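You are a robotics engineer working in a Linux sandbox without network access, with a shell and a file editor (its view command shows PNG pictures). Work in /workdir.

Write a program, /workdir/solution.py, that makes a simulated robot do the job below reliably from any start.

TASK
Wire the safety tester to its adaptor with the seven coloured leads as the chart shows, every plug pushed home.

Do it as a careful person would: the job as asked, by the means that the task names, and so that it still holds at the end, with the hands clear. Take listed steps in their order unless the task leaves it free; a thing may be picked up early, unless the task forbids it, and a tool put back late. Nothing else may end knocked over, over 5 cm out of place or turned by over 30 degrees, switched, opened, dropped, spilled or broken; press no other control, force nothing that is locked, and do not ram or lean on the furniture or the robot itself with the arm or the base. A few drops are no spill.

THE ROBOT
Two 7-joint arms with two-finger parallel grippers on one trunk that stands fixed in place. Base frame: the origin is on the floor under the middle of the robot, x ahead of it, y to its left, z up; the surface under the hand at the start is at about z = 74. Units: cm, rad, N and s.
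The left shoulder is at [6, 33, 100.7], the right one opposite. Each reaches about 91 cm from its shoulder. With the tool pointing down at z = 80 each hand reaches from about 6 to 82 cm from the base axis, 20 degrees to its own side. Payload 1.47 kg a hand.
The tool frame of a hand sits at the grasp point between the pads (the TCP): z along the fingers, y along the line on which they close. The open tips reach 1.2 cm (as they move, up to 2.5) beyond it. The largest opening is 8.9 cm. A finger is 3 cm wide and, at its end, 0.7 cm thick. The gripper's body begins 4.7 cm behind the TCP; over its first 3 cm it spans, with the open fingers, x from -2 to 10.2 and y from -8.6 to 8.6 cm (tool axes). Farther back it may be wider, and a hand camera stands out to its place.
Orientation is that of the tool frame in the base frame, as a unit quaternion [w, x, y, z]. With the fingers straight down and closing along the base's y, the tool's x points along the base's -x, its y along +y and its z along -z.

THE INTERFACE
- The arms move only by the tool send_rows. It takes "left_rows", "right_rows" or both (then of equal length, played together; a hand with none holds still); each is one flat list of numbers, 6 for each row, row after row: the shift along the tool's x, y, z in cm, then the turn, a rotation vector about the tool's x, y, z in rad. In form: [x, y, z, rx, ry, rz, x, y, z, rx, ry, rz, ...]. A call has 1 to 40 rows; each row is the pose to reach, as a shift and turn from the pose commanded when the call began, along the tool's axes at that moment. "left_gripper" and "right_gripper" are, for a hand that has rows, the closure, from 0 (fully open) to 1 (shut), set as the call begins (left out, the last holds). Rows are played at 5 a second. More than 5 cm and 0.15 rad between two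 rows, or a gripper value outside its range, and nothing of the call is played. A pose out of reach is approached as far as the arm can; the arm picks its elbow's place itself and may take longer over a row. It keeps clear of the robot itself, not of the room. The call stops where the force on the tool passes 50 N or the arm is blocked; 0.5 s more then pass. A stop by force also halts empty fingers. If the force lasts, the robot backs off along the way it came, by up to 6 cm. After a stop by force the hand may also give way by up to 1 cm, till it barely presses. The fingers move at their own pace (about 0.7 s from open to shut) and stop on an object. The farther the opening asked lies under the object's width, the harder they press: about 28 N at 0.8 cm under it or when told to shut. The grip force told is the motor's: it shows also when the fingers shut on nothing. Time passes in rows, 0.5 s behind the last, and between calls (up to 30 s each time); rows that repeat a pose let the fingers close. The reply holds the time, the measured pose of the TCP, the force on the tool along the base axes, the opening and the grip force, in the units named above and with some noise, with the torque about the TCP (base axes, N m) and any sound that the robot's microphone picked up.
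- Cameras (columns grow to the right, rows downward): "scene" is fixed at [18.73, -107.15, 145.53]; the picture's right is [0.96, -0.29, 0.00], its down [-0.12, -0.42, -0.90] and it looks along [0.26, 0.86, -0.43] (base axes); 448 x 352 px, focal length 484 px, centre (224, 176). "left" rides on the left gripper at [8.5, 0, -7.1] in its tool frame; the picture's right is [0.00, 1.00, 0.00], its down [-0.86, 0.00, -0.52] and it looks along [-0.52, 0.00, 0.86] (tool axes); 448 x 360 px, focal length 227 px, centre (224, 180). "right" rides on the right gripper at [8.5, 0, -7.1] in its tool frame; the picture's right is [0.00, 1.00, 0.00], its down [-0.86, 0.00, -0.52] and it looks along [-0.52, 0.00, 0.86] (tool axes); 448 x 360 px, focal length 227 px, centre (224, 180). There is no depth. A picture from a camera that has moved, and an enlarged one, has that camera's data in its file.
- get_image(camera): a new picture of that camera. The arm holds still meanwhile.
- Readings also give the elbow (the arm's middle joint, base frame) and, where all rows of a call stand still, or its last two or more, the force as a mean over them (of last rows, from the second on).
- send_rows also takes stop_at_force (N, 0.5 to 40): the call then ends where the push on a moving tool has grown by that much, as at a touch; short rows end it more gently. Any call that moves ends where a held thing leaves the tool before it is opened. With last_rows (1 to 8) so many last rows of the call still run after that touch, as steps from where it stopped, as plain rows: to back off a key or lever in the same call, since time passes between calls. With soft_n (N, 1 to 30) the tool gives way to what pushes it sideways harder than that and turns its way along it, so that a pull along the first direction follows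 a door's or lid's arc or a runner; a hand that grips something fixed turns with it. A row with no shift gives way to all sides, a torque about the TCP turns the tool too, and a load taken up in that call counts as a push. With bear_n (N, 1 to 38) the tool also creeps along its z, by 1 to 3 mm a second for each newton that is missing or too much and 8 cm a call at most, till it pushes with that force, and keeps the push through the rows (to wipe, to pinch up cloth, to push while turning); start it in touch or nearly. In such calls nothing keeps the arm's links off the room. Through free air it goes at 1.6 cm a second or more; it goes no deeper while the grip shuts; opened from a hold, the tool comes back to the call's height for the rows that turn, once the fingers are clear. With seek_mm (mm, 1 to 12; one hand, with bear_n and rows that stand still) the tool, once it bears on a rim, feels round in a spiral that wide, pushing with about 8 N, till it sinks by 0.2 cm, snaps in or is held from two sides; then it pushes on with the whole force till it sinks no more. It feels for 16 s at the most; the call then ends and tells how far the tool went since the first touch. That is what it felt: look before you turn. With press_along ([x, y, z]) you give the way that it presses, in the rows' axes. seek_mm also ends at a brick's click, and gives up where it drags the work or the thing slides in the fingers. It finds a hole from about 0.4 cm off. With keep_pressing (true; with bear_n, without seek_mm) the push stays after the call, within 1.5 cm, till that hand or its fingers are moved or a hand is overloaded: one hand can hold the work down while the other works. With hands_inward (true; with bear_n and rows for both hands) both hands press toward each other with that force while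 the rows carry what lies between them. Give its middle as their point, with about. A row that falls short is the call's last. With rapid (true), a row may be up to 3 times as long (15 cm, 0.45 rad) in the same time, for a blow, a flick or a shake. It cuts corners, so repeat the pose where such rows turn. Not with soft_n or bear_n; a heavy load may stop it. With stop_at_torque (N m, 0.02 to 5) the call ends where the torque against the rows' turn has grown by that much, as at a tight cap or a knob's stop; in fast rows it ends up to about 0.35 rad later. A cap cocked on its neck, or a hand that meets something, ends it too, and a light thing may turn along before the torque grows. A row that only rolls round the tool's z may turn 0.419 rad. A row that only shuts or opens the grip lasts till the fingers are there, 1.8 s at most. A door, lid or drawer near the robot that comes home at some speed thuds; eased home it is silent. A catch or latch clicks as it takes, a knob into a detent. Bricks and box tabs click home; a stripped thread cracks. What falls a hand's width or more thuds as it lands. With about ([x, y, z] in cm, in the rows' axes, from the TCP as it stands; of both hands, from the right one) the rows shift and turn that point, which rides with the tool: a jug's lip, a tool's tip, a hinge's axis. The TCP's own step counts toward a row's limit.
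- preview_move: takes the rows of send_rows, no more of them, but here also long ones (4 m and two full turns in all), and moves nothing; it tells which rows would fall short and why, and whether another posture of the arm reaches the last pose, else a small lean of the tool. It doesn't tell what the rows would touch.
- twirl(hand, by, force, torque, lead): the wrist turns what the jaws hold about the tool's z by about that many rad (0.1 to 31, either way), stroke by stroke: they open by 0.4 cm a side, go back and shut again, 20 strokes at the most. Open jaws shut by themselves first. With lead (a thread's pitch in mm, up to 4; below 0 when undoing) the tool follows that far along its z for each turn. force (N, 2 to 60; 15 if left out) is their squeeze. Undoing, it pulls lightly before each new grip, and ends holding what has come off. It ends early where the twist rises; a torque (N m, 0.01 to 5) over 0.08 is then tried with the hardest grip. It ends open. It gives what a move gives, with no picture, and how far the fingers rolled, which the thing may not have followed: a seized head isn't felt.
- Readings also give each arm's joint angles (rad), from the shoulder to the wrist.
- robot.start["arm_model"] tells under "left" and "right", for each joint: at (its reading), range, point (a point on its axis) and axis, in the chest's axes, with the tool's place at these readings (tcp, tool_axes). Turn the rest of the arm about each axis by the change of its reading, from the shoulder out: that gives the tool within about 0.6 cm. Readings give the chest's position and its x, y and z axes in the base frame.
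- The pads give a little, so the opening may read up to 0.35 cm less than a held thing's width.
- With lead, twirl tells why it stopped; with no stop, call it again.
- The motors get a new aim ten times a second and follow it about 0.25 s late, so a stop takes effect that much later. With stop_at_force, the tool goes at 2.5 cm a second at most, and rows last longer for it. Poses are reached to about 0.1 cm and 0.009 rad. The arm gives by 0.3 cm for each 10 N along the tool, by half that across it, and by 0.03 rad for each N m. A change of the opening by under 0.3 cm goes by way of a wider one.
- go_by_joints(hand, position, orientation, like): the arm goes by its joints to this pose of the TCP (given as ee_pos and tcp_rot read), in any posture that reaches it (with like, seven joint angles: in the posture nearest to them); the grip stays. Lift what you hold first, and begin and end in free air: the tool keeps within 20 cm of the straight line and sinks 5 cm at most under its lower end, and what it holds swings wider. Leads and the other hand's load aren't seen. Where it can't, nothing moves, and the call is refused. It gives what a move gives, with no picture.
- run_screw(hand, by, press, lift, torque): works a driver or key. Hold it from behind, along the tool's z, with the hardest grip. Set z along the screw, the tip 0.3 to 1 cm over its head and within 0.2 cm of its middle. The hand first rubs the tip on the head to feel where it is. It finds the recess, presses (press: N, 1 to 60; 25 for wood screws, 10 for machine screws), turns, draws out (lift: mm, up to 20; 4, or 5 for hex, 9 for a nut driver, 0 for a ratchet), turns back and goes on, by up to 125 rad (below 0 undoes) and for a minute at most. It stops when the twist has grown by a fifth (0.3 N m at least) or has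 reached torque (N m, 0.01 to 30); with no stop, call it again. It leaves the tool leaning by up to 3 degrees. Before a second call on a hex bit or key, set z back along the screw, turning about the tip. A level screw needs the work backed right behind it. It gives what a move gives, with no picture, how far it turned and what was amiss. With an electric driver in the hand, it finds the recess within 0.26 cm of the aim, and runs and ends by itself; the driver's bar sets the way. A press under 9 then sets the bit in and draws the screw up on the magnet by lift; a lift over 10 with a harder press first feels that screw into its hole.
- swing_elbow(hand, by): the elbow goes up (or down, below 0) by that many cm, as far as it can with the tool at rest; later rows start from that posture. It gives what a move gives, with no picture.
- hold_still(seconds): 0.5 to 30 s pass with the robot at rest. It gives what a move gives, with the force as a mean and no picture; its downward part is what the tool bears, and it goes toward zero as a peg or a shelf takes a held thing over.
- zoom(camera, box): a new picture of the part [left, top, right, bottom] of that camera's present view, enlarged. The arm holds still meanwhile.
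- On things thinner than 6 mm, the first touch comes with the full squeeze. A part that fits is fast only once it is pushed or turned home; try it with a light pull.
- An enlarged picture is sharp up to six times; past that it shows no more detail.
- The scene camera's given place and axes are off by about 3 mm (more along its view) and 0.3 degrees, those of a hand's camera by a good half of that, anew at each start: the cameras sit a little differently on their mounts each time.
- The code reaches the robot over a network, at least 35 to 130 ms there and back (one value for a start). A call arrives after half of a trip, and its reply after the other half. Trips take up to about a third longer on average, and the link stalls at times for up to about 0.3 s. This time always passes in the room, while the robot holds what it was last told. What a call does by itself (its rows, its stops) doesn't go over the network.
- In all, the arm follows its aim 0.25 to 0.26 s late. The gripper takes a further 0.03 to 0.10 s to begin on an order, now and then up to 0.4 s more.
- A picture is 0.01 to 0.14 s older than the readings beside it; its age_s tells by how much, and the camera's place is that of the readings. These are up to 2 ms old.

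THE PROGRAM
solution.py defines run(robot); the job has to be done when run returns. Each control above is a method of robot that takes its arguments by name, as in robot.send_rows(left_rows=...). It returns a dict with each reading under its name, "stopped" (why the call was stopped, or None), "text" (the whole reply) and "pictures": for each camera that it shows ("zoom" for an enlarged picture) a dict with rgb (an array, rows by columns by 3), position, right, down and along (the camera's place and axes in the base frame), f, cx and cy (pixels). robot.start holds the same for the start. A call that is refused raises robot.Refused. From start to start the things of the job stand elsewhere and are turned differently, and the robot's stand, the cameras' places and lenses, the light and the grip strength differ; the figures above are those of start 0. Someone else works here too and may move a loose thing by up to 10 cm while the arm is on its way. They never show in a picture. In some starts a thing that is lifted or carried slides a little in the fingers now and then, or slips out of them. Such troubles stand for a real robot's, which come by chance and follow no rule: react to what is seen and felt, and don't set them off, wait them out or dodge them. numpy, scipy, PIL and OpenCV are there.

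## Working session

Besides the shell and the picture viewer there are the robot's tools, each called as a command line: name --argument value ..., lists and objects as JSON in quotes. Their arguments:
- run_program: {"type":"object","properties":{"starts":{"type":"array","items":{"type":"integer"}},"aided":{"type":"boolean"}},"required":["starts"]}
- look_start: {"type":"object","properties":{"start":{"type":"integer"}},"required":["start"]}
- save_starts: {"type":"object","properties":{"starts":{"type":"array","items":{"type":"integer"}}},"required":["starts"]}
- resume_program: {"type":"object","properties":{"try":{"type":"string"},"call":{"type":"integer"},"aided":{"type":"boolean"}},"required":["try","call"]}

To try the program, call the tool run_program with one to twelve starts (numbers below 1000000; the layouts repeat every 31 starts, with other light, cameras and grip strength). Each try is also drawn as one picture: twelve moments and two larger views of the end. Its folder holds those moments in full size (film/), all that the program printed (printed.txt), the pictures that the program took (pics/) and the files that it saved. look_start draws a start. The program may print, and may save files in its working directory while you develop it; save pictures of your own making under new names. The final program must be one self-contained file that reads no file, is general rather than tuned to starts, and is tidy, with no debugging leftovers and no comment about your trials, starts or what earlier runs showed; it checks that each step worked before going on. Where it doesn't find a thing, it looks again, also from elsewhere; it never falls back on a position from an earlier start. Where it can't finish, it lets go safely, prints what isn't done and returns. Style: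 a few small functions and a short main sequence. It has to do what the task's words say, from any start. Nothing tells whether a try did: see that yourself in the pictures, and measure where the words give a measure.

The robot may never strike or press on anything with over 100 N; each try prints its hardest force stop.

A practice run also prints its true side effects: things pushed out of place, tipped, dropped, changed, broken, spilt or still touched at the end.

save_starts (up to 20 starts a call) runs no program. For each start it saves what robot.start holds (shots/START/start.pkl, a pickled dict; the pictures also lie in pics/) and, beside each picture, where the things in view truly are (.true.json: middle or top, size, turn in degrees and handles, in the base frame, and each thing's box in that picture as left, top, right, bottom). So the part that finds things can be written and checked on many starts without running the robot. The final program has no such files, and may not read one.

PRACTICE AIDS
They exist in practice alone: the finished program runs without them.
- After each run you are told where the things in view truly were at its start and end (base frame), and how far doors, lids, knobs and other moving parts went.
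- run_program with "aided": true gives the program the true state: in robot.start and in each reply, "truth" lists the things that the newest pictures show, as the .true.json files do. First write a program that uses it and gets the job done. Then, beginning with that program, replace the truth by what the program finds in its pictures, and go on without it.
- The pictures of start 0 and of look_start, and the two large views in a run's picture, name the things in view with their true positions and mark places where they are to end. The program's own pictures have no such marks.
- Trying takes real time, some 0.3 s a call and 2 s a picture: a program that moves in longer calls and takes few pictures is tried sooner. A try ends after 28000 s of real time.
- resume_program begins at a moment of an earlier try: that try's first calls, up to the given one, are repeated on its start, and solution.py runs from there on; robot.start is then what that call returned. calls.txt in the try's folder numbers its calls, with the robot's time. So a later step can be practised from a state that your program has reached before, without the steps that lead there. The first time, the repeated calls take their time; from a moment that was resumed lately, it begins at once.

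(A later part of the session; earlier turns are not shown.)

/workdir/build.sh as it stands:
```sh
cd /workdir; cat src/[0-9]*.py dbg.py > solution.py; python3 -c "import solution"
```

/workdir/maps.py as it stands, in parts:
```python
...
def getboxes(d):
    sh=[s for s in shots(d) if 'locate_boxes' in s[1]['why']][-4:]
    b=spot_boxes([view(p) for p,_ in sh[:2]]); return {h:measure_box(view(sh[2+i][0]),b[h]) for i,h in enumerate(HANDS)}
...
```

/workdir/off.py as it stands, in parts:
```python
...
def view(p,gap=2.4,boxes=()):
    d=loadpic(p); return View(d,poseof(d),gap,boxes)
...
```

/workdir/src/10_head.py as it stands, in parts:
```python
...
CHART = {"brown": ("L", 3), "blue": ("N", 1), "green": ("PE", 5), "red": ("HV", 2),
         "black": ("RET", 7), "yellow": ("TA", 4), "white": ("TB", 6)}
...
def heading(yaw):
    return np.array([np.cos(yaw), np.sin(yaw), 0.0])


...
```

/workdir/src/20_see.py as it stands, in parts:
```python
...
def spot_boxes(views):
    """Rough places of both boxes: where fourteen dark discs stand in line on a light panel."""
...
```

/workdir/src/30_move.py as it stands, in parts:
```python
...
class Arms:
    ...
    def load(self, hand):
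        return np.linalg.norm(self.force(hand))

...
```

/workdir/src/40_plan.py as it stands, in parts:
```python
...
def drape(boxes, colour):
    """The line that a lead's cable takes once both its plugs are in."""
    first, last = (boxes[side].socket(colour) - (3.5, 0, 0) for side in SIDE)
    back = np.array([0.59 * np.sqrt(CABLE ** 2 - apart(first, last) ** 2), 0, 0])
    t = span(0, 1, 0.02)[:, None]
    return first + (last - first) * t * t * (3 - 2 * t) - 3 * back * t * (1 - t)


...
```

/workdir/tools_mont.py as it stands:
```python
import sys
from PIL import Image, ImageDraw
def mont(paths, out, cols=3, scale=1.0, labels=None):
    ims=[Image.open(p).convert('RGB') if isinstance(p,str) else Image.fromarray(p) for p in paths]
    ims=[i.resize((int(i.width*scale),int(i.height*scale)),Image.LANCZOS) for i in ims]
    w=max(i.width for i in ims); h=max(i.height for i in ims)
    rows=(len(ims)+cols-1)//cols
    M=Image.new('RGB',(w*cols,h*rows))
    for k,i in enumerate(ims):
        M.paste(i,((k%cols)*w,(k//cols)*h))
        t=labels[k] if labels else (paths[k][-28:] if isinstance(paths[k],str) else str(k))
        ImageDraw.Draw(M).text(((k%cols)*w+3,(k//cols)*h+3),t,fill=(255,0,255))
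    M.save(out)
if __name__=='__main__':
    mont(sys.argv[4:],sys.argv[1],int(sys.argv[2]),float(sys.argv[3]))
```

```bash
cd /workdir && cat src/50_job.py && cat src/dbg.py 2>/dev/null || cat dbg.py; ls; ls runs
```

```text
# ---------------------------------------------------------------- the job

SURVEY_ZOOMS = ([30, 45, 230, 205], [218, 45, 418, 205])
HOVER_ZOOM, GRIP_ZOOM, SOCKET_ZOOM = [112, 60, 336, 240], [149, 170, 299, 290], [140, 105, 308, 240]
ROW_ZOOM = [104, 40, 344, 233]

# Where the hands watch the bench from: how far before the panels, how far to each side, at what lean.
VIEWPOINTS = ((29, 21, 0.2), (26, 32, 0.25), (27, 19, -0.05))
MAX_STEPS = 70


def locate_boxes(arms):
    """Spots both boxes from afar, then measures each with the camera of the hand on its side."""
    for x, spread, lean in ((44, 15, 0.45), (38, 20, 0.5), (50, 16, 0.55)):
        arms.move_both({hand: [(x, SIDE[hand] * spread, CLEAR_Z + 3, 0, lean)] for hand in HANDS}, gap=WORK_GAP)
        boxes = spot_boxes([arms.look(hand, [0, 0, 448, 360]) for hand in HANDS])
        for hand in HANDS if boxes else ():
            arms.approach(hand, pose_at(boxes[hand].middle + (-16, 0, 11.5), 0, 0.65))
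            boxes[hand] = measure_box(arms.look(hand, SOCKET_ZOOM), boxes[hand])
        if boxes and all(boxes.values()):
            return boxes
    return None


class Wiring:
    """The state of the job and the steps that advance it."""

    def __init__(self, arms, boxes):
        self.arms, self.boxes = arms, boxes
        self.current, self.stalls, self.setbacks = None, Counter(), []

    def open_sides(self, colour):
        return [side for side in SIDE if colour not in self.boxes[side].filled]

    def missing(self):
        return [(colour, side) for colour in CHART for side in self.open_sides(colour)]

    def failures(self, plug):
        """How often a plug wasn't got from where it lies; the count starts over so that all ways recur."""
        return sum(old.colour == plug.colour and apart(old.at, plug.at) < 2 for old in self.setbacks) % 4

    # Looking

    def survey(self, back, spread, lean):
        x, y, _ = (self.boxes["left"].middle + self.boxes["right"].middle) / 2
        watch = {hand: easy_pose(hand, (x - back, y + SIDE[hand] * spread, BENCH_Z + 36), lean) for hand in HANDS}
        self.arms.move_both({hand: [self.arms.raised(hand), watch[hand]] for hand in HANDS}, gap=WORK_GAP)
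        views = [self.arms.look(hand, zoom, self.boxes.values()) for hand in HANDS for zoom in SURVEY_ZOOMS]
        return Sight(views, (x - 46, y - 60), (x + 16, y + 56))

    def loose(self, sight, colour):
        plugs = [plug for plug in sight.plugs(colour) if self.failures(plug) < 3]
        return plugs[:len(self.open_sides(colour))]

    def inspect(self, hand, pose, zoom):
        view = self.arms.look(hand, zoom, self.boxes.values())
        return Sight([view], pose[:2] - 12, pose[:2] + 12)

    def hover(self, hand, pose):
        """Looks at the bench from just above a grip."""
        self.arms.approach(hand, *(pose_at((*pose[:2], z), pose[3]) for z in (CLEAR_Z, HOVER_Z)))
        return self.inspect(hand, pose, HOVER_ZOOM)

    def doubtful(self):
        """The plugs that went in, but that a look from above doesn't show home."""
        found = []
        for side, box in self.boxes.items():
            self.arms.approach(side, self.arms.raised(side), pose_at(box.middle + (-5, 0, 17), 0, 0.1))
            view = self.arms.look(side, ROW_ZOOM)
            found += [(colour, side) for colour in sorted(box.filled) if not is_home(view, box.plug(colour))]
        return found

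    # Choosing

    def next_lead(self, sight):
        """The lead that is begun, else one that lies on top and whose cable will bury no plug."""
        loose = {colour: self.loose(sight, colour) for colour in CHART if self.open_sides(colour)}
        NOTE('loose', ' '.join('%s(%.0f,%.0f %.1f m%.1f)' % (c[:3], *p.at[:2], p.yaw, p.match) for c, ps in loose.items() for p in ps))

        def cost(colour):
            own, line = loose[colour], drape(self.boxes, colour)
            others = [plug for other in loose if other != colour for plug in loose[other]]
            buried = sum(apart(line, plug.place((-0.7, 0, 0))).min() < 2.5 for plug in others)
            awkward = sum(covered(sight, plug) or crowded(grip_on(plug), others) for plug in own)
            unseen = len(self.open_sides(colour)) - len(own)
            way = min((apart(plug.at, line.mean(0)) for plug in own), default=20)
            return (3 * awkward + 2 * buried + 6 * unseen + 0.1 * way
                    + 2 * self.stalls[colour] - 14 * (colour == self.current))

        return min(loose, key=cost)

    def next_errand(self, sight, colour):
        """The plug of a lead to move now. If one isn't seen from anywhere, its cable's end stands in."""
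        sides, plugs = self.open_sides(colour), self.loose(sight, colour)
        for viewpoint in VIEWPOINTS[1:]:
            if len(plugs) < len(sides):
                sight = self.survey(*viewpoint)
                plugs = self.loose(sight, colour)
        places = {side: self.boxes[side].socket(colour) for side in SIDE}
        if len(plugs) < len(sides):
            plugs.append(sight.far_end(colour, plugs[0].at if plugs else places[OTHER[sides[0]]]))
            NOTE('far end', colour, plugs[-1] and (plugs[-1].at, plugs[-1].yaw))
        ends = dict(zip(sides, sorted(filter(None, plugs), key=lambda plug: -plug.at[1])))
        places.update({side: plug.at for side, plug in ends.items()})
        errands = [Errand(sight, self.boxes, plug, side, places[OTHER[side]]) for side, plug in ends.items()]
        return max(errands, default=None,
                   key=lambda errand: (not errand.plug.match, errand.ready, apart(errand.plug.at, errand.socket)))

    # Handling

    def step(self):
        """Moves one plug: home if it can go there now, else to a better place."""
        sight = self.survey(*VIEWPOINTS[0])
        self.current = self.next_lead(sight)
        self.stalls[self.current] += 1
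        errand = self.next_errand(sight, self.current)
        if errand and not self.fetch(errand):
            self.setbacks.append(errand.plug)

    def fetch(self, errand):
        """Takes a plug and delivers it, or draws it out if it can't be gripped; true if it was taken."""
        hands = sorted(hands_for(grip_on(errand.plug), self.boxes), key=lambda hand: hand not in errand.takers)
        NOTE('advance', errand.colour, errand.side, errand.plug.at, '%.2f' % errand.plug.yaw, 'ready', errand.ready, hands, errand.takers, 'stalls', self.stalls[errand.colour], 'fails', self.failures(errand.plug))
        if not hands or not errand.plug.match or self.failures(errand.plug) > 1:
            return self.draw_out(errand)
        hand, close = hands[0], self.hover(hands[0], grip_on(errand.plug))
        plug = min(close.plugs(errand.colour), key=lambda seen: apart(seen.at, errand.plug.at), default=None)
        if plug is None or apart(plug.at, errand.plug.at) > 2.5 or abs(wrap(plug.yaw - errand.plug.yaw)) > 0.5:
            NOTE('moved', plug and (plug.at, plug.yaw))
            return False
        others = [seen for colour in CHART for seen in close.plugs(colour) if apart(seen.at, plug.at) > 0.5]
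        NOTE('close', plug.at, '%.2f m%.2f clutter %.3f' % (plug.yaw, plug.match, clutter(close, plug.colour, grip_on(plug))), 'covered', covered(close, plug), 'crowded', crowded(grip_on(plug), others))
        if covered(close, plug) or crowded(grip_on(plug), others):
            return self.draw_out(errand)
        if not self.take(hand, plug):
            self.arms.let_go(hand)
            return False
        if not (errand.ready and hand in errand.takers and self.plug_in(hand, errand.colour, errand.side)):
            self.lay_down(hand, errand.resting_pose(hand))
        return True

    def close_on(self, hand, pose, low, high):
        """Comes down on a pose and shuts the fingers; whether they hold something of that width."""
        arms = self.arms
        if arms.move(hand, shifted(pose, up=4), shifted(pose, up=1.5), pose, step=3) and arms.load(hand) < 12:
            arms.trim(hand, pose)
            arms.move(hand, arms.goal[hand], gap=0)
        NOTE('close_on gap %.2f' % arms.gap(hand), arms.force(hand))
        return low < arms.gap(hand) < high

    def take(self, hand, plug):
        """Grips a plug, checks its colour and slides it back from under anything on its pin."""
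        grip = grip_on(plug)
        if not self.close_on(hand, grip, *BODY_WIDTH):
            return False
        close, top = self.inspect(hand, grip, GRIP_ZOOM), plug.place(corners(span(-1, 1, 0.1), 0, 0.55))
        tints = ("white", "grey") if plug.colour == "white" else (plug.colour,)
        NOTE('held own %.2f' % sum(close.share(tint, top).mean() for tint in tints))
        return (sum(close.share(tint, top).mean() for tint in tints) > 0.4
                and self.arms.move(hand, shifted(grip, -2, up=0.6), shifted(grip, -3, up=3), step=2))

    def carry(self, hand, goal):
        """Takes what a hand holds over to a pose, well in front of the boxes."""
        here, lane = self.arms.goal[hand], self.boxes["left"].middle[0] - 10
        return self.arms.approach(hand, pose_at((*here[:2], CARRY_Z), here[3]),
                                  pose_at((min(here[0], lane), here[1], CARRY_Z), here[3]),
                                  pose_at((min(goal[0], lane), goal[1], CARRY_Z), goal[3]),
                                  shifted(goal, up=1.5), goal, step=3.5)

    def lay_down(self, hand, pose):
        if pose is not None and self.arms.holds(hand):
            self.carry(hand, shifted(pose, up=0.2))
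        NOTE('lay_down', pose, 'gap %.2f' % self.arms.gap(hand), self.arms.force(hand))
        self.arms.let_go(hand)

    def plug_in(self, hand, colour, side):
        """Feels the held plug into its socket and pushes until it snaps; else backs off with it."""
        arms, box = self.arms, self.boxes[side]
        seat = grip_on(box.plug(colour))
        ready = shifted(seat, -PIN - 0.8, up=0.1)
        if not self.carry(hand, ready) or arms.gap(hand) < BODY_WIDTH[0]:
            NOTE('lost on the way gap %.2f' % arms.gap(hand), arms.force(hand))
            return False
        arms.trim(hand, ready)
        arms.move(hand, *[arms.goal[hand]] * 3, bear_n=17, seek_mm=7, press_along=[-1, 0, 0])
        NOTE('seek', colour, side, (arms.pose(hand) - seat)[:4], 'snap' in arms.reading["text"])
        if "snap" not in arms.reading["text"]:
            arms.look(hand, [168, 215, 280, 305])  # DEV
            arms.move(hand, shifted(ready, -1), step=1.5)
            return False
        box.middle[1] += 0.7 * (arms.pose(hand)[1] - seat[1])
        box.filled.add(colour)
        self.stalls[colour] = 0
        arms.let_go(hand, RELEASE_GAP)
        return True

    def reseat(self, colour, side):
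        """Draws a doubtful plug and pushes it in anew; if it has fallen out, it counts as loose again."""
        arms, seat = self.arms, grip_on(self.boxes[side].plug(colour))
        hand = hands_for(shifted(seat, -3), self.boxes)[0]
        self.boxes[side].filled.remove(colour)
        NOTE('reseat', colour, side)
        arms.approach(hand, arms.raised(hand), shifted(seat, up=CLEAR_Z - seat[2]), gap=RELEASE_GAP)
        if not (self.close_on(hand, seat, *BODY_WIDTH) and arms.move(hand, shifted(seat, -3), step=0.5)):
            arms.let_go(hand, RELEASE_GAP)
        elif not self.plug_in(hand, colour, side):
            self.lay_down(hand, shifted(seat, -15, up=-SOCKET_RISE + 1.5))

    def draw_out(self, errand):
        """Pulls a plug that can't be gripped into the open by a free stretch of its cable."""
        pinches = errand.pinches(wish=4 + 3 * (self.stalls[errand.colour] // 3 % 4))[:8]
        tows = ((pinch, errand.tow(*pinch)) for pinch in pinches)
        pinch, path = next((tow for tow in tows if tow[1]), (None, None))
        NOTE('draw_out', errand.colour, len(pinches), pinch, path and path[-1])
        if path is None:
            return
        hand, pose = pinch[:2]
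        close, offsets = self.hover(hand, pose), span(-2, 2, 0.1)
        lines = pose[:3] + lattice(span(-1, 1, 0.2), offsets, CABLE_Z - PINCH_Z)[:, :, 0] @ turned(pose[3]).T
        evidence = close.share(errand.colour, lines).mean(0)
        pose = shifted(pose, left=offsets[(evidence - 0.05 * np.abs(offsets)).argmax()])
        held = evidence.max() > 0.3 and self.close_on(hand, pose, *CABLE_WIDTH)
        if held:
            self.arms.approach(hand, *path, step=1.5, stop_at_force=7)
        NOTE('towed', held, 'evidence %.2f' % evidence.max(), self.arms.pose(hand), self.arms.reading['stopped'])
        self.arms.let_go(hand)

    def complete(self):
        """Works until all plugs are in, and checks them then and whenever one was heard to pop out."""
        for _ in range(MAX_STEPS):
            self.step()
            if self.arms.popped or not self.missing():
                for colour, side in self.doubtful():
                    self.reseat(colour, side)
                self.arms.popped = False
            if not self.missing():
                return


def run(robot):
    arms, job = Arms(robot), None
    try:
        arms.unwind()
        boxes = locate_boxes(arms)
        if boxes:
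            job = Wiring(arms, boxes)
            job.complete()
    except robot.Refused as refusal:
        print("The robot refused a move:", refusal)
    arms.park()
    if job is None:
        print("Not done: the tester and the adaptor weren't found.")
    elif job.missing():
        print("Not plugged in:", ", ".join(f"{colour} at the {BOX_NAME[side]}" for colour, side in job.missing()))
    else:
        print("All fourteen plugs are home.")


# ---- development logging
import json, time, pickle
np.set_printoptions(precision=2, suppress=True, linewidth=200)
class Logged:
    def __init__(s, r): s.r=r; s.start=r.start; s.Refused=r.Refused; s.n=0; s.t0=time.time(); s.log=open('log.txt','w'); s.last=r.start
    def __getattr__(s, name):
        def f(**k):
            t=time.time(); r=getattr(s.r,name)(**k); s.n+=1
            if 'left_ee_pos' in r: s.last=r
            if r.get('pictures'):
                json.dump({'truth':r.get('truth'),'hand':k.get('camera'),'gap':s.last.get(str(k.get('camera'))+'_finger_gap'),'why':WHY()},open('t%03d.json'%s.n,'w'))
                s.log.write('%03d %s %s %s\n'%(s.n,name,k,WHY()))
            else:
                hs=[h for h in HANDS if h+'_rows' in k or k.get('hand')==h] or HANDS
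                ex=[l for l in r['text'].split('\n') if l and not l.startswith(('left_','right_','clock','chest','left joints','right joints','stops so far'))]
                s.log.write('%03d t%.1f r%.0f(%.1f) %s %s n%d %s %s %s\n'%(s.n,r.get('clock',0),time.time()-s.t0,time.time()-t,WHY(),name[:4],len(k.get(hs[0]+'_rows',[]))//6,
                    {a:b for a,b in k.items() if 'rows' not in a and 'gripper' not in a} or '',
                    ' | '.join('%s %s y%.2f F%s g%.2f j7 %.2f'%(h[0],r[h+'_ee_pos'],2*np.arctan2(-r[h+'_tcp_rot'][1],r[h+'_tcp_rot'][2]),r[h+'_force'],r[h+'_finger_gap'],r[h+'_joint angles'][6]) for h in hs if h+'_ee_pos' in r),ex or ''))
            s.log.flush()
            return r
        return f
def WHY():
    import traceback
    return '>'.join(f.name for f in traceback.extract_stack() if f.name not in ('f','WHY','send','move','move_both','<genexpr>','<listcomp>','<dictcomp>','<module>','run','look') and 'solution' in f.filename)[-40:]
_run=run
def NOTE(*a):
    LOG.log.write('   # '+' '.join(str(x) for x in a)+'\n'); LOG.log.flush()
def run(robot):
    global LOG
    LOG=Logged(robot); _run(LOG)
an_col.py
an_col2.py
an_lay.py
brief.py
build.sh
creep.py
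dbg.py
fake.py
geo.py
kin.py
lib0.py
maps.py
off.py
pics
pics.py
probe_tail.py
runs
seeks.py
shots
solution.py
src
start0
t1.py
t2.py
t3.py
t4.py
t5.py
t6.py
t7.py
t8.py
tmp
tools_mont.py
002_start1
004_start0
005_start0
006_start0
007_start13
007_start16
007_start18
007_start21
007_start25
007_start28
007_start3
007_start4
007_start42
007_start46
007_start7
007_start9
008_start13
008_start16
008_start18
008_start21
008_start25
008_start28
008_start3
008_start42
008_start46
008_start7
009_start0
010_start0
010_start13
010_start21
011_start0
011_start18
011_start21
011_start25
011_start3
011_start46
012_start3
```

```bash
cd /workdir && cat maps.py brief.py fake.py kin.py; sed -n 1,60p pics.py
```

```text
"""python3 maps.py RUN first last | RUN a,b,c : top-down composites of each step's first survey -> tmp/a.png"""
import sys,re
from off import *
from tools_mont import mont
def surveys(d):
    sh=[(p,m) for p,m in shots(d) if 'survey' in m['why'] and 'next_errand' not in m['why']]
    return [sh[i:i+4] for i in range(0,len(sh)-3,4)]
def getboxes(d):
    sh=[s for s in shots(d) if 'locate_boxes' in s[1]['why']][-4:]
    b=spot_boxes([view(p) for p,_ in sh[:2]]); return {h:measure_box(view(sh[2+i][0]),b[h]) for i,h in enumerate(HANDS)}
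def topdown(ss,c,cell=.2,W=43,z=74.6):
    vs=[view(p) for p,_ in ss]; g=lattice(np.arange(c[0]+6,c[0]-33,-cell),np.arange(c[1]+W,c[1]-W,-cell),z)[:,:,0]
    best=Sight(vs,(0,0),(1,1)).best(g); im=np.zeros(g.shape,np.uint8)
    for i,v in enumerate(vs):
        for k in range(3): im[best==i,k]=v.sample(v.rgb[...,k],g[best==i])
    return im
if __name__=='__main__':
    d='runs/'+sys.argv[1]; b=getboxes(d); c=(b['left'].middle+b['right'].middle)/2; S=surveys(d)
    ks=list(range(int(sys.argv[2]),min(int(sys.argv[3]),len(S)))) if len(sys.argv)>3 else [int(k) for k in sys.argv[2].split(',')]
    cell=.2 if len(ks)>12 else .15
    mont([topdown(S[k],c,cell) for k in ks],'tmp/a.png',4 if len(ks)>12 else 3,1,['%d/%d'%(k,S[k][0][1]['n']) for k in ks]); print(len(S))
"""python3 brief.py RUN [first last]: one line a step"""
import sys,re
L=open('runs/'+sys.argv[1]+'/log.txt').read().split('\n'); steps=[]; n=0
def nums(s): return [float(x) for x in re.findall(r'-?\d+\.?\d*(?:e-?\d+)?',s)]
for l in L:
    if re.match(r'\d+ ',l):
        n=int(l.split()[0])
        if steps:
            if 'heard: pop' in l: steps[-1]+=' POP@%d'%n
            if 'thud' in l: steps[-1]+=' THUD@%d'%n
            m=re.search(r"passed its limit|blocked",l)
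            if m and 'stop_at_force' not in l and 'bear_n' not in l: steps[-1]+=' STOP@%d(%s)'%(n,l.split()[3][-18:])
        continue
    w=l.split()
    if len(w)<2: continue
    k=w[1]
    if k=='loose': steps.append('%d/%d'%(len(steps),n))
    elif k=='advance':
        v=nums(l[l.index('['):]); steps[-1]+=' %s>%s (%.0f,%.0f %.1f)%s'%(w[2][:3],w[3][0].upper(),v[0],v[1],v[3],'' if 'ready True' in l else ' nr')+(' nohand' if "e [] " in l else '')
    elif k=='close': steps[-1]+=(' COVERED' if 'covered True' in l else '')+(' CROWDED' if 'crowded True' in l else '')
    elif k=='moved': steps[-1]+=' moved'+('None' if 'None' in l else '')
    elif k=='close_on': v=nums(l); steps[-1]+=' g%.2f'%v[0]+(' F%.0f'%v[3] if abs(v[3])>6 else '')
    elif k=='held': steps[-1]+='' if float(w[3])>.4 else ' own%s'%w[3]
    elif k=='seek': v=nums(l); steps[-1]+=' HOME' if 'True' in l else ' noseek(%.1f,%.1f,%.1f)'%tuple(v[:3])
    elif k=='lay_down': v=nums(l); steps[-1]+=' lay(None)' if 'None' in l else ' lay(%.0f,%.0f)g%.2f'%(v[0],v[1],v[5])
    elif k=='lost': steps[-1]+=' LOST g%s'%w[6]
    elif k=='draw_out': steps[-1]+=' draw[%s]'%w[3]+(' none' if 'None' in l else '')
    elif k=='towed': v=nums(l); steps[-1]+=(' tow(%.0f,%.0f)'%(v[1],v[2])+('' if 'None' in l else 'stop') if w[2]=='True' else ' notow e%.1f'%v[0])
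    elif k=='far': steps[-1]+=' FAR'
    elif k=='reseat': steps[-1]+=' RESEAT %s %s'%(w[2],w[3])
a,z=(int(sys.argv[2]),int(sys.argv[3])) if len(sys.argv)>2 else (0,99)
print('\n'.join(steps[a:z]))
"""Dry run: a fake robot that replays saved pictures, to catch coding errors."""
import sys,numpy as np,pickle,off
import solution as S
from scipy.spatial.transform import Rotation as R
d=sys.argv[1]; sh=off.shots(d)
class Fake:
    class Refused(Exception): pass
    def __init__(s):
        s.start=pickle.load(open('shots/0/start.pkl','rb')); s.r=dict(s.start); s.r['pictures']={}; s.k=0
    def send_rows(s,**k):
        r=dict(s.r); r['text']='heard: snap' if 'seek_mm' in k else ''
        for h in S.HANDS:
            if h+'_rows' in k:
                rows=np.reshape(k[h+'_rows'],(-1,6)); assert len(rows)<=40
                p=np.vstack([np.zeros(6),rows]); assert np.linalg.norm(np.diff(p[:,:3],axis=0),axis=1).max()<5.001
                assert (R.from_rotvec(p[:-1,3:]).inv()*R.from_rotvec(p[1:,3:])).magnitude().max()<.15
                q=r[h+'_tcp_rot']; Q=R.from_quat([*q[1:],q[0]]); r[h+'_ee_pos']=np.round(r[h+'_ee_pos']+Q.apply(rows[-1,:3]),2).tolist()
                q=(Q*R.from_rotvec(rows[-1,3:])).as_quat(); r[h+'_tcp_rot']=[q[3],*q[:3]]
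                if h+'_gripper' in k: r[h+'_finger_gap']=max(8.9*(1-k[h+'_gripper']),float(sys.argv[2]))
        s.r=r; return r
    def zoom(s,camera,box):
        # warp the saved survey pictures onto the new camera through the bench plane
        import cv2
        s.k+=1
        if s.k<=4: return {'text':'','pictures':{'zoom':off.loadpic(sh[s.k-1][0])}}
        q=s.r[camera+'_tcp_rot']; Q=R.from_quat([*q[1:],q[0]]); z=448/(box[2]-box[0])
        pic=dict(position=s.r[camera+'_ee_pos']+Q.apply([8.5,0,-7.1]),right=Q.apply([0,1,0]),down=Q.apply([-.8557,0,-.5175]),along=Q.apply([-.5175,0,.8557]),f=227.3*z,cx=(224-box[0])*z,cy=(180-box[1])*z)
        u,v=np.meshgrid(np.arange(448),np.arange(360)); ray=pic['along']+((u-pic['cx'])/pic['f'])[...,None]*pic['right']+((v-pic['cy'])/pic['f'])[...,None]*pic['down']
        P=pic['position']+ray*((74.6-pic['position'][2])/ray[...,2])[...,None]; im=np.zeros((360,448,3))
        for i in (4,7):
            w=off.view(sh[i][0]); ok=w.sample(w.clear,P)>.99
            im[ok]=np.stack([w.sample(w.rgb[...,c],P) for c in range(3)],-1)[ok]
        return {'text':'','pictures':{'zoom':dict(pic,rgb=im)}}
import os; os.makedirs('tmp/fake',exist_ok=True); f=Fake(); sh=[(os.path.abspath(p),m) for p,m in sh]; os.chdir('tmp/fake'); S.MAX_STEPS=int(sys.argv[3]); S.run(f)
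import numpy as np, pickle
from scipy.spatial.transform import Rotation as Rot
from scipy.optimize import least_squares
from lib0 import tool
st=pickle.load(open('shots/0/start.pkl','rb')); M=st['arm_model']; C=np.array(st['chest position'])
def fk(h,q):
    m=M[h]; R=np.eye(3); t=np.zeros(3); pts=[]
    for qi,a0,p,ax in zip(q,m['at'],m['point'],m['axis']):
        pts.append(R@np.array(p)+t+C)
        r=Rot.from_rotvec(np.array(ax)/np.linalg.norm(ax)*(qi-a0)).as_matrix()
        t=t+R@(np.array(p)-r@np.array(p)); R=R@r
    return R@np.array(m['tcp'])+t+C, R@np.array(m['tool_axes']).T, pts
def ik(h,p,R,q0,w=.05):
    lo,hi=np.array(M[h]['range']).T
    def f(q):
        P,Q,_=fk(h,q); return np.r_[P-p,30*Rot.from_matrix(Q@R.T).as_rotvec(),w*(q-q0)]
    s=least_squares(f,np.clip(q0,lo+.02,hi-.02),bounds=(lo+.01,hi-.01)); r=f(s.x)
    return s.x,np.linalg.norm(r[:3]),np.linalg.norm(r[3:6])/30
if __name__=='__main__':
    np.set_printoptions(precision=2,suppress=True,linewidth=200)
    q0=np.array([0.187, 0.532, -0.058, 1.812, 0.033, 0.792, -3.012])
    print(fk('left',q0))
    for p in [(62,28),(68,28),(58,44),(68,40),(70,45),(45,42),(48,15),(55,-10),(40,15),(36,5),(36,20),(36,-10),(68,0),(74,5)]:
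        ok=[]
        for sgn in (-1,1):
            q=q0.copy(); az=np.arctan2(p[1]-33,p[0]-6); last=None
            for yaw in az+.2+sgn*np.arange(0,3,.05):
                q,e,a=ik('left',np.r_[p,76.9],tool(yaw),q)
                if e>.1 or a>.01: break
                last=(round(yaw,2),q.copy(),fk('left',q)[2][3])
            ok.append(last)
        print(p,'az %.2f'%az,'dist %.1f'%np.hypot(p[1]-33,p[0]-6),ok[0],ok[1] and ok[1][0])
"""python3 pics.py RUN why-suffix|n,n,n [labels] [max]"""
import sys
from off import *
from tools_mont import mont
out=[];lab=[]
for d in sys.argv[1].split(','):
  for p,m in shots('runs/'+d):
    if m['why'].endswith(sys.argv[2]) or str(m['n']) in sys.argv[2].split(','):
        v=view(p,m['gap'] or 2.4); out.append(v.rgb.astype(np.uint8)); lab.append('%d %s'%(m['n'],m['why'][-20:]))
        if len(sys.argv)>3 and sys.argv[3]=='1': out.append(labels(v)); lab.append('')
n=int(sys.argv[4]) if len(sys.argv)>4 else 48; out=out[:n]
cols=3 if len(out)<=6 else 4 if len(out)<=12 else 6 if len(out)<=24 else 8
mont(out,'tmp/a.png',cols,min(1,1700/448/cols),lab)
```

View /workdir/start0/pics/000_scene.png

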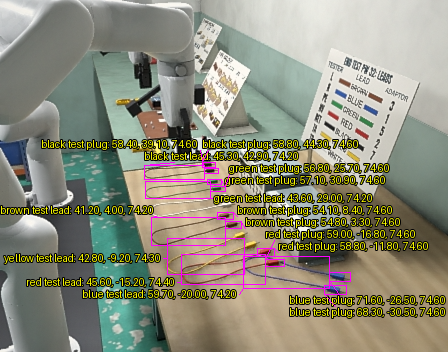

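```bash
cd /workdir && sh build.sh && python3 brief.py 011_start18 && python3 maps.py 011_start18 0 24 && cat off.py && python3 - <<'E'
import json,glob
for n in (0,3,18):
    f=sorted(glob.glob(f'shots/{n}/pics/*scene.true.json'))
    print(f)
    if f:
        t=json.load(open(f[0]))
        print(t if isinstance(t,dict) else t[:3])
    break
E
```

```text
0/12 yel>L (58,-14 -0.3) g1.16 HOME
1/27 yel>R (56,-19 -0.2) g1.21 HOME
2/43 bla>R (68,24 0.2) nr nohand draw[8] g0.31 tow(49,-3)
3/55 bla>L (67,28 0.6) g1.19 HOME
4/71 bla>R (51,-0 0.3) g1.20 HOME
5/86 gre>R (61,15 0.5) nr g1.20 lay(51,-19)g1.20
6/100 gre>L (59,19 0.8) g1.21 HOME
7/116 gre>R (53,-20 -0.5) g1.19 noseek(-0.1,-0.1,0.1) lay(55,-21)g1.19
8/135 gre>R (56,-22 -1.2) g1.22 HOME
9/151 bro>L (58,-4 -0.1) COVERED draw[8] g0.31 tow(46,15)
10/164 bro>L (50,7 -1.2) g1.20 lay(50,15)g1.20
11/178 bro>L (51,16 0.3) g1.22 HOME
12/194 bro>R (58,-9 -0.5) g1.19 HOME
13/210 blu>L (76,-38 -0.5) nr g1.18 lay(50,8)g1.18
14/223 blu>R (64,-28 -1.1) nohand draw[8] g0.27 tow(53,-20)stop POP@231 STOP@231(te>step>survey>ask)
15/235 blu>L (50,9 0.7) g1.20 HOME RESEAT black right g2.03
16/258 blu>R (57,-23 -0.7) g1.20 HOME
17/274 bla>R (48,-30 -1.2) g1.19 HOME
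18/289 whi>R (56,2 0.4) COVERED draw[8] g0.34 tow(44,-10)
19/303 whi>R (52,-2 0.9) g1.21 STOP@321(carry>approach>ask) LOST g1.21 STOP@322(carry>approach>ask) lay(49,-22)g1.21 STOP@324(te>step>survey>ask)
20/328 POP@329 whi>L (56,5 0.5) movedNone RESEAT blue right g0.00
21/349 whi>L (56,5 0.5) movedNone
22/356 whi>L (56,5 0.5) draw[8] g0.26 tow(43,1)
23/368 whi>L (51,4 0.4) g1.21 HOME
24/384 whi>R (61,-19 -1.0) g1.19 F6 noseek(-0.8,0.0,0.3) lay(50,-22)g1.19
25/403 whi>R (52,-27 -0.8) g1.19 HOME
26/419 blu>R (67,-11 -0.5) nohand draw[8] g0.23 tow(49,-18)
27/430 THUD@431 blu>R (42,-13 -2.0) g1.20 HOME
28/456 red>L (49,-11 0.1) COVERED CROWDED draw[8] g0.29 tow(49,5)
29/469 red>L (49,-1 -1.6) g1.20 noseek(-0.7,0.1,-0.0) lay(50,8)g1.20
30/487 red>R (50,-12 -0.3) COVERED draw[8] g0.22 tow(50,5)
31/501 red>R (50,-2 -1.5) g1.20 HOME
32/517 red>L (53,9 0.4) g1.22 HOME RESEAT white right g1.19 POP@537 HOME
33
import json, glob, numpy as np, cv2, time, os
from PIL import Image
from scipy.spatial.transform import Rotation
G={'NOTE':lambda *a: print('  #',*a)}
for f in sorted(glob.glob('/workdir/src/[0-9]*.py')): exec(compile(open(f).read(),f,'exec'),G)
globals().update({k:v for k,v in G.items() if not k.startswith('__')})
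np.set_printoptions(precision=2,suppress=True,linewidth=200)
def loadpic(p):
    d=json.load(open(p.replace('.png','.json'))); d['rgb']=np.array(Image.open(p).convert('RGB')); return d
def poseof(d):
    r,dn,a=[np.array(d[k]) for k in ('right','down','along')]
    x=-0.8557*dn-0.5175*a; z=-0.5175*dn+0.8557*a
    p=np.array(d['position'])-8.5*x+7.1*z
    return np.array([*p,np.arctan2(-r[0],r[1]),np.arcsin(-x[2])])
def view(p,gap=2.4,boxes=()):
    d=loadpic(p); return View(d,poseof(d),gap,boxes)
PAL={'brown':(150,70,30),'blue':(0,0,255),'green':(0,200,0),'red':(255,0,0),'black':(0,0,0),'yellow':(255,255,0),'white':(255,255,255),'grey':(0,200,200),'wood':(130,120,110)}
def labels(v):
    im=sum(v.shares[n][...,None]*np.array(c) for n,c in PAL.items())
    im[v.open==0]=im[v.open==0]*.4+np.array([80,0,80]); return im.clip(0,255).astype(np.uint8)
def draw(v,im,p,s=1,col=(255,0,255),pitch=0):
    for part in (BODY_SHAPE,*TAIL_SHAPE,PIN_SHAPE):
        uv=(v.project(p.at+part@turned(p.yaw,pitch).T)+.5)*s-.5
        cv2.polylines(im,[cv2.convexHull((uv*16).astype(np.int32))],True,col,1,cv2.LINE_AA,4)
    uv=v.project(p.at)*s; cv2.putText(im,'%s%.2f'%(p.colour[:3],p.match),(int(uv[0])+6,int(uv[1])),0,.33,(255,0,255))
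def shots(d):
    """(png path, meta) for each picture the program took."""
    ps=[p for p in sorted(glob.glob(d+'/pics/*.png'),key=lambda p:int(os.path.basename(p).split('_')[0])) if not os.path.basename(p).startswith('000_')]
    ts=sorted(glob.glob(d+'/t[0-9]*.json'),key=lambda p:int(os.path.basename(p)[1:-5]))
    return [(p,dict(json.load(open(t)),n=int(os.path.basename(t)[1:-5]))) for p,t in zip(ps,ts)]
def trueplugs(metas):
    T={}
    for m in metas:
        for e in m['truth'] or []:
            if 'test plug' in e['name']:
                y=np.deg2rad(e['yaw']+90); T[(e['name'],round(e['centre'][0]),round(e['centre'][1]))]=Plug(e['name'].split()[0],np.array(e['centre'])-.38*heading(y),y)
    return list(T.values())
['shots/0/pics/000_scene.true.json']
{'time_s': 0.0, 'things': [{'name': 'brown test lead', 'centre': [41.2, 4.0, 74.2], 'corners': [[52.6, 3.0, 74.6], [51.8, 8.1, 74.6], [32.7, 5.6, 74.2], [33.4, -0.1, 74.2]], 'top_z': 74.6, 'box': [151, 217, 225, 245]}, {'name': 'brown test plug', 'centre': [54.1, 8.4, 74.6], 'size': [1.2, 1.2, 5.0], 'yaw': -82.0, 'tilt': 90, 'foot_top_z': [74.0, 75.2], 'box': [217, 212, 233, 219]}, {'name': 'brown test plug', 'centre': [54.8, 3.3, 74.6], 'size': [1.2, 1.2, 5.0], 'yaw': -82.0, 'tilt': 90, 'foot_top_z': [74.0, 75.2], 'box': [225, 221, 241, 228]}, {'name': 'blue test lead', 'centre': [59.7, -20.0, 74.2], 'corners': [[69.8, -25.1, 74.6], [55.2, -12.8, 74.2], [51.6, -16.4, 74.2], [66.5, -29.0, 74.6]], 'top_z': 74.6, 'box': [243, 256, 329, 288]}, {'name': 'blue test plug', 'centre': [71.6, -26.5, 74.6], 'size': [1.2, 1.2, 5.0], 'yaw': -130.0, 'tilt': 90, 'foot_top_z': [74.0, 75.2], 'box': [329, 272, 350, 281]}, {'name': 'blue test plug', 'centre': [68.3, -30.5, 74.6], 'size': [1.2, 1.2, 5.0], 'yaw': -130.0, 'tilt': 90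, 'foot_top_z': [74.0, 75.2], 'box': [324, 285, 346, 294]}, {'name': 'green test lead', 'centre': [43.6, 29.0, 74.2], 'corners': [[54.5, 25.9, 74.6], [54.8, 31.1, 74.6], [35.3, 32.0, 74.2], [35.2, 26.5, 74.2]], 'top_z': 74.6, 'box': [145, 181, 210, 198]}, {'name': 'green test plug', 'centre': [57.1, 30.9, 74.6], 'size': [1.2, 1.2, 5.0], 'yaw': -93.0, 'tilt': 90, 'foot_top_z': [74.0, 75.2], 'box': [207, 179, 221, 184]}, {'name': 'green test plug', 'centre': [56.8, 25.7, 74.6], 'size': [1.2, 1.2, 5.0], 'yaw': -93.0, 'tilt': 90, 'foot_top_z': [74.0, 75.2], 'box': [210, 186, 225, 191]}, {'name': 'red test lead', 'centre': [45.6, -15.2, 74.4], 'corners': [[56.7, -16.8, 74.7], [56.5, -12.3, 74.6], [36.9, -13.0, 74.5], [37.2, -18.1, 74.3]], 'top_z': 74.7, 'box': [181, 254, 265, 284]}, {'name': 'red test plug', 'centre': [58.8, -11.8, 74.6], 'size': [1.2, 1.2, 5.0], 'yaw': -79.0, 'tilt': 90, 'foot_top_z': [74.0, 75.2], 'box': [257, 248, 274, 256]}, {'name': 'red test plug', 'centre': [59.0, -16.8, 74.6], 'size': [1.2, 1.2, 5.0], 'yaw': -90.0, 'tilt': 89, 'foot_top_z': [74.0, 75.3], 'box': [265, 259, 284, 266]}, {'name': 'black test lead', 'centre': [45.3, 42.9, 74.2], 'corners': [[56.5, 44.5, 74.6], [37.1, 46.2, 74.2], [36.7, 40.7, 74.2], [56.1, 39.4, 74.6]], 'top_z': 74.6, 'box': [144, 165, 204, 179]}, {'name': 'black test plug', 'centre': [58.8, 44.3, 74.6], 'size': [1.2, 1.2, 5.0], 'yaw': -95.0, 'tilt': 90, 'foot_top_z': [74.0, 75.2], 'box': [202, 162, 215, 167]}, {'name': 'black test plug', 'centre': [58.4, 39.1, 74.6], 'size': [1.2, 1.2, 5.0], 'yaw': -95.0, 'tilt': 90, 'foot_top_z': [74.0, 75.2], 'box': [204, 168, 218, 173]}, {'name': 'yellow test lead', 'centre': [42.8, -9.2, 74.3], 'corners': [[54.1, -8.4, 74.6], [52.7, -3.6, 74.6], [33.9, -9.2, 74.2], [35.2, -13.7, 74.2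]], 'top_z': 74.6, 'box': [167, 238, 244, 274]}]}
```

View /workdir/tmp/a.png

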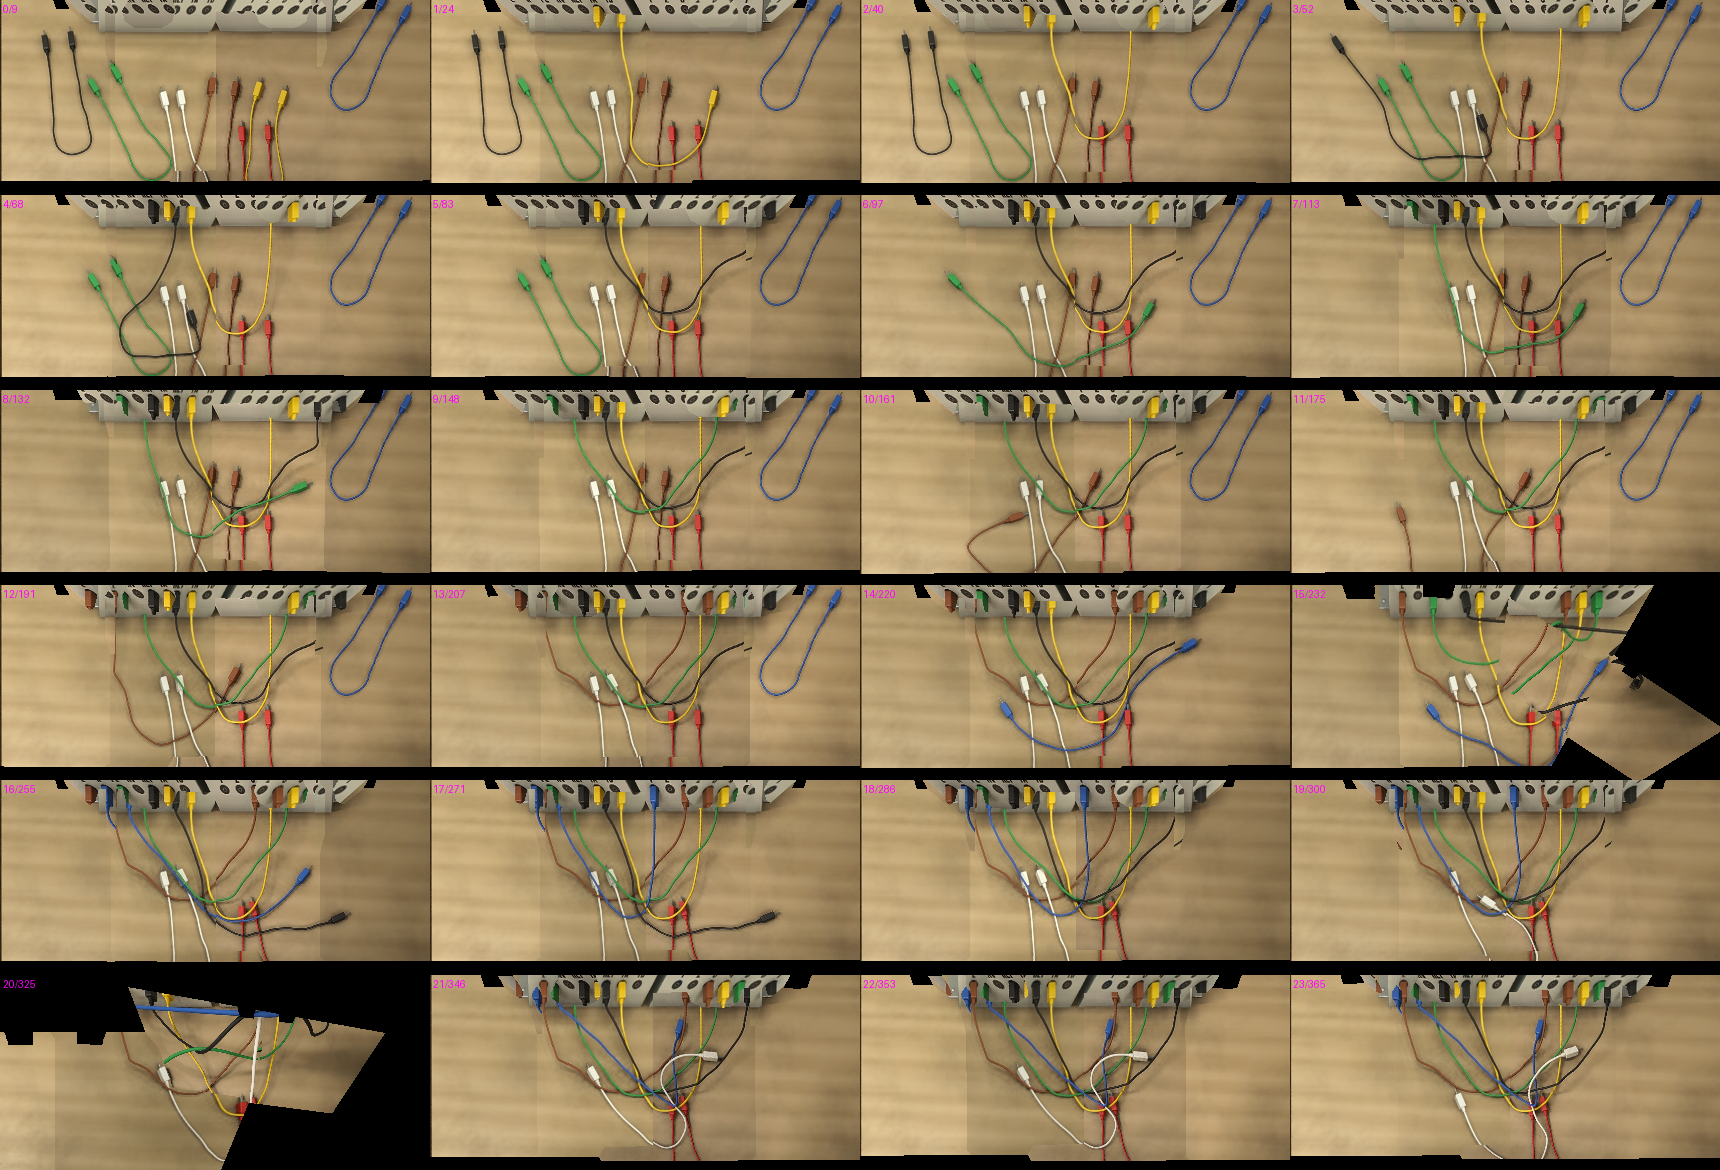

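```bash
cd /workdir && cat an_lay.py | head -50; ls shots/0/pics; ls runs/007_start13 | head; ls runs/007_start13/pics | head -20; cat tools_mont.py
```

```text
import json,numpy as np,pickle
for s in range(31):
    T={}
    for c in ('left','right','scene'):
        t=json.load(open(f'shots/{s}/pics/000_{c}.true.json')); t=[v for v in t.values() if isinstance(v,list)][0]
        for e in t: T[(e['name'],tuple(np.round(e.get('centre',e.get('top',[0])),1)))]=e
    names=sorted({k[0] for k in T if 'test plug' not in k[0] and 'test lead' not in k[0]})
    if s==0: print(names)
    pl=sorted([(k[1][1],k[1][0],k[0][:3],k[1][2],(T[k]['yaw']+90+180)%360-180) for k in T if 'test plug' in k[0]],reverse=True)
    print(s,' '.join('%s(%.0f,%.0f,%.0f%s)'%(n,x,y,a,'' if z<74.7 else ' z%.1f'%z) for y,x,n,z,a in pl))
000_left.json
000_left.png
000_left.true.json
000_right.json
000_right.png
000_right.true.json
000_scene.json
000_scene.png
000_scene.true.json
calls.txt
film
film.png
pics
printed.txt
solution.py
000_left.json
000_left.png
000_right.json
000_right.png
000_scene.json
000_scene.png
002_left.json
002_left.png
003_right.json
003_right.png
005_left.json
005_left.png
006_right.json
006_right.png
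009_left.json
009_left.png
010_right.json
010_right.png
import sys
from PIL import Image, ImageDraw
def mont(paths, out, cols=3, scale=1.0, labels=None):
    ims=[Image.open(p).convert('RGB') if isinstance(p,str) else Image.fromarray(p) for p in paths]
    ims=[i.resize((int(i.width*scale),int(i.height*scale)),Image.LANCZOS) for i in ims]
    w=max(i.width for i in ims); h=max(i.height for i in ims)
    rows=(len(ims)+cols-1)//cols
    M=Image.new('RGB',(w*cols,h*rows))
    for k,i in enumerate(ims):
        M.paste(i,((k%cols)*w,(k//cols)*h))
        t=labels[k] if labels else (paths[k][-28:] if isinstance(paths[k],str) else str(k))
        ImageDraw.Draw(M).text(((k%cols)*w+3,(k//cols)*h+3),t,fill=(255,0,255))
    M.save(out)
if __name__=='__main__':
    mont(sys.argv[4:],sys.argv[1],int(sys.argv[2]),float(sys.argv[3]))
```

```bash
cd /workdir && cat > lay2.py <<'E'
import json,numpy as np,cv2
from maps import *
import matplotlib; matplotlib.use('Agg'); import matplotlib.pyplot as plt
runs=['011_start0','011_start3','007_start4','008_start7','007_start9','008_start13','008_start16','011_start18','011_start21','011_start25','008_start28','008_start42','011_start46']
fig,ax=plt.subplots(4,4,figsize=(18,10)); ax=ax.ravel()
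for a,r in zip(ax,runs):
    s=int(r.split('start')[1]); 
    try:
        b=getboxes('runs/'+r)
    except Exception as e:
        ps=sorted(glob.glob('runs/'+r+'/pics/*.png'))[3:]
        vs=[view(p) for p in ps if not p.endswith('scene.png')]
        b=spot_boxes(vs[:2])
    c=(b['left'].middle+b['right'].middle)/2
    T={}
    for cam in ('left','right','scene'):
        for e in json.load(open(f'shots/{s%31}/pics/000_{cam}.true.json'))['things']: T[(e['name'],tuple(np.round(e.get('centre',e.get('top',[0])),1)))]=e
    for (n,_),e in T.items():
        col=n.split()[0]; col={'white':'grey','yellow':'orange'}.get(col,col)
        if 'test plug' in n:
            y=np.deg2rad(e['yaw']+90); p=np.array(e['centre']); q=np.array([p-2.5*heading(y),p+2.5*heading(y)])
            a.plot(c[1]-q[:,1],q[:,0]-c[0],color=col,lw=4)
        if 'test lead' in n:
            q=np.array(e['corners']+e['corners'][:1]); a.plot(c[1]-q[:,1],q[:,0]-c[0],color=col,lw=1)
    for col in CHART:
        q=drape(b,col); a.plot(c[1]-q[:,1],q[:,0]-c[0],color='c',lw=.6)
    a.plot([-23.3,23.3],[0,0],'k'); a.set_aspect('equal'); a.set_xlim(-48,48); a.set_ylim(-44,12); a.set_title('%d centre %.1f %.1f'%(s,c[0],c[1])); a.grid(alpha=.3)
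plt.tight_layout(); plt.savefig('tmp/a.png',dpi=95)
E
python3 lay2.py
```

```text
Traceback (most recent call last):
  File "/workdir/lay2.py", line 3, in <module>
    import matplotlib; matplotlib.use('Agg'); import matplotlib.pyplot as plt
    ^^^^^^^^^^^^^^^^^
ModuleNotFoundError: No module named 'matplotlib'
```

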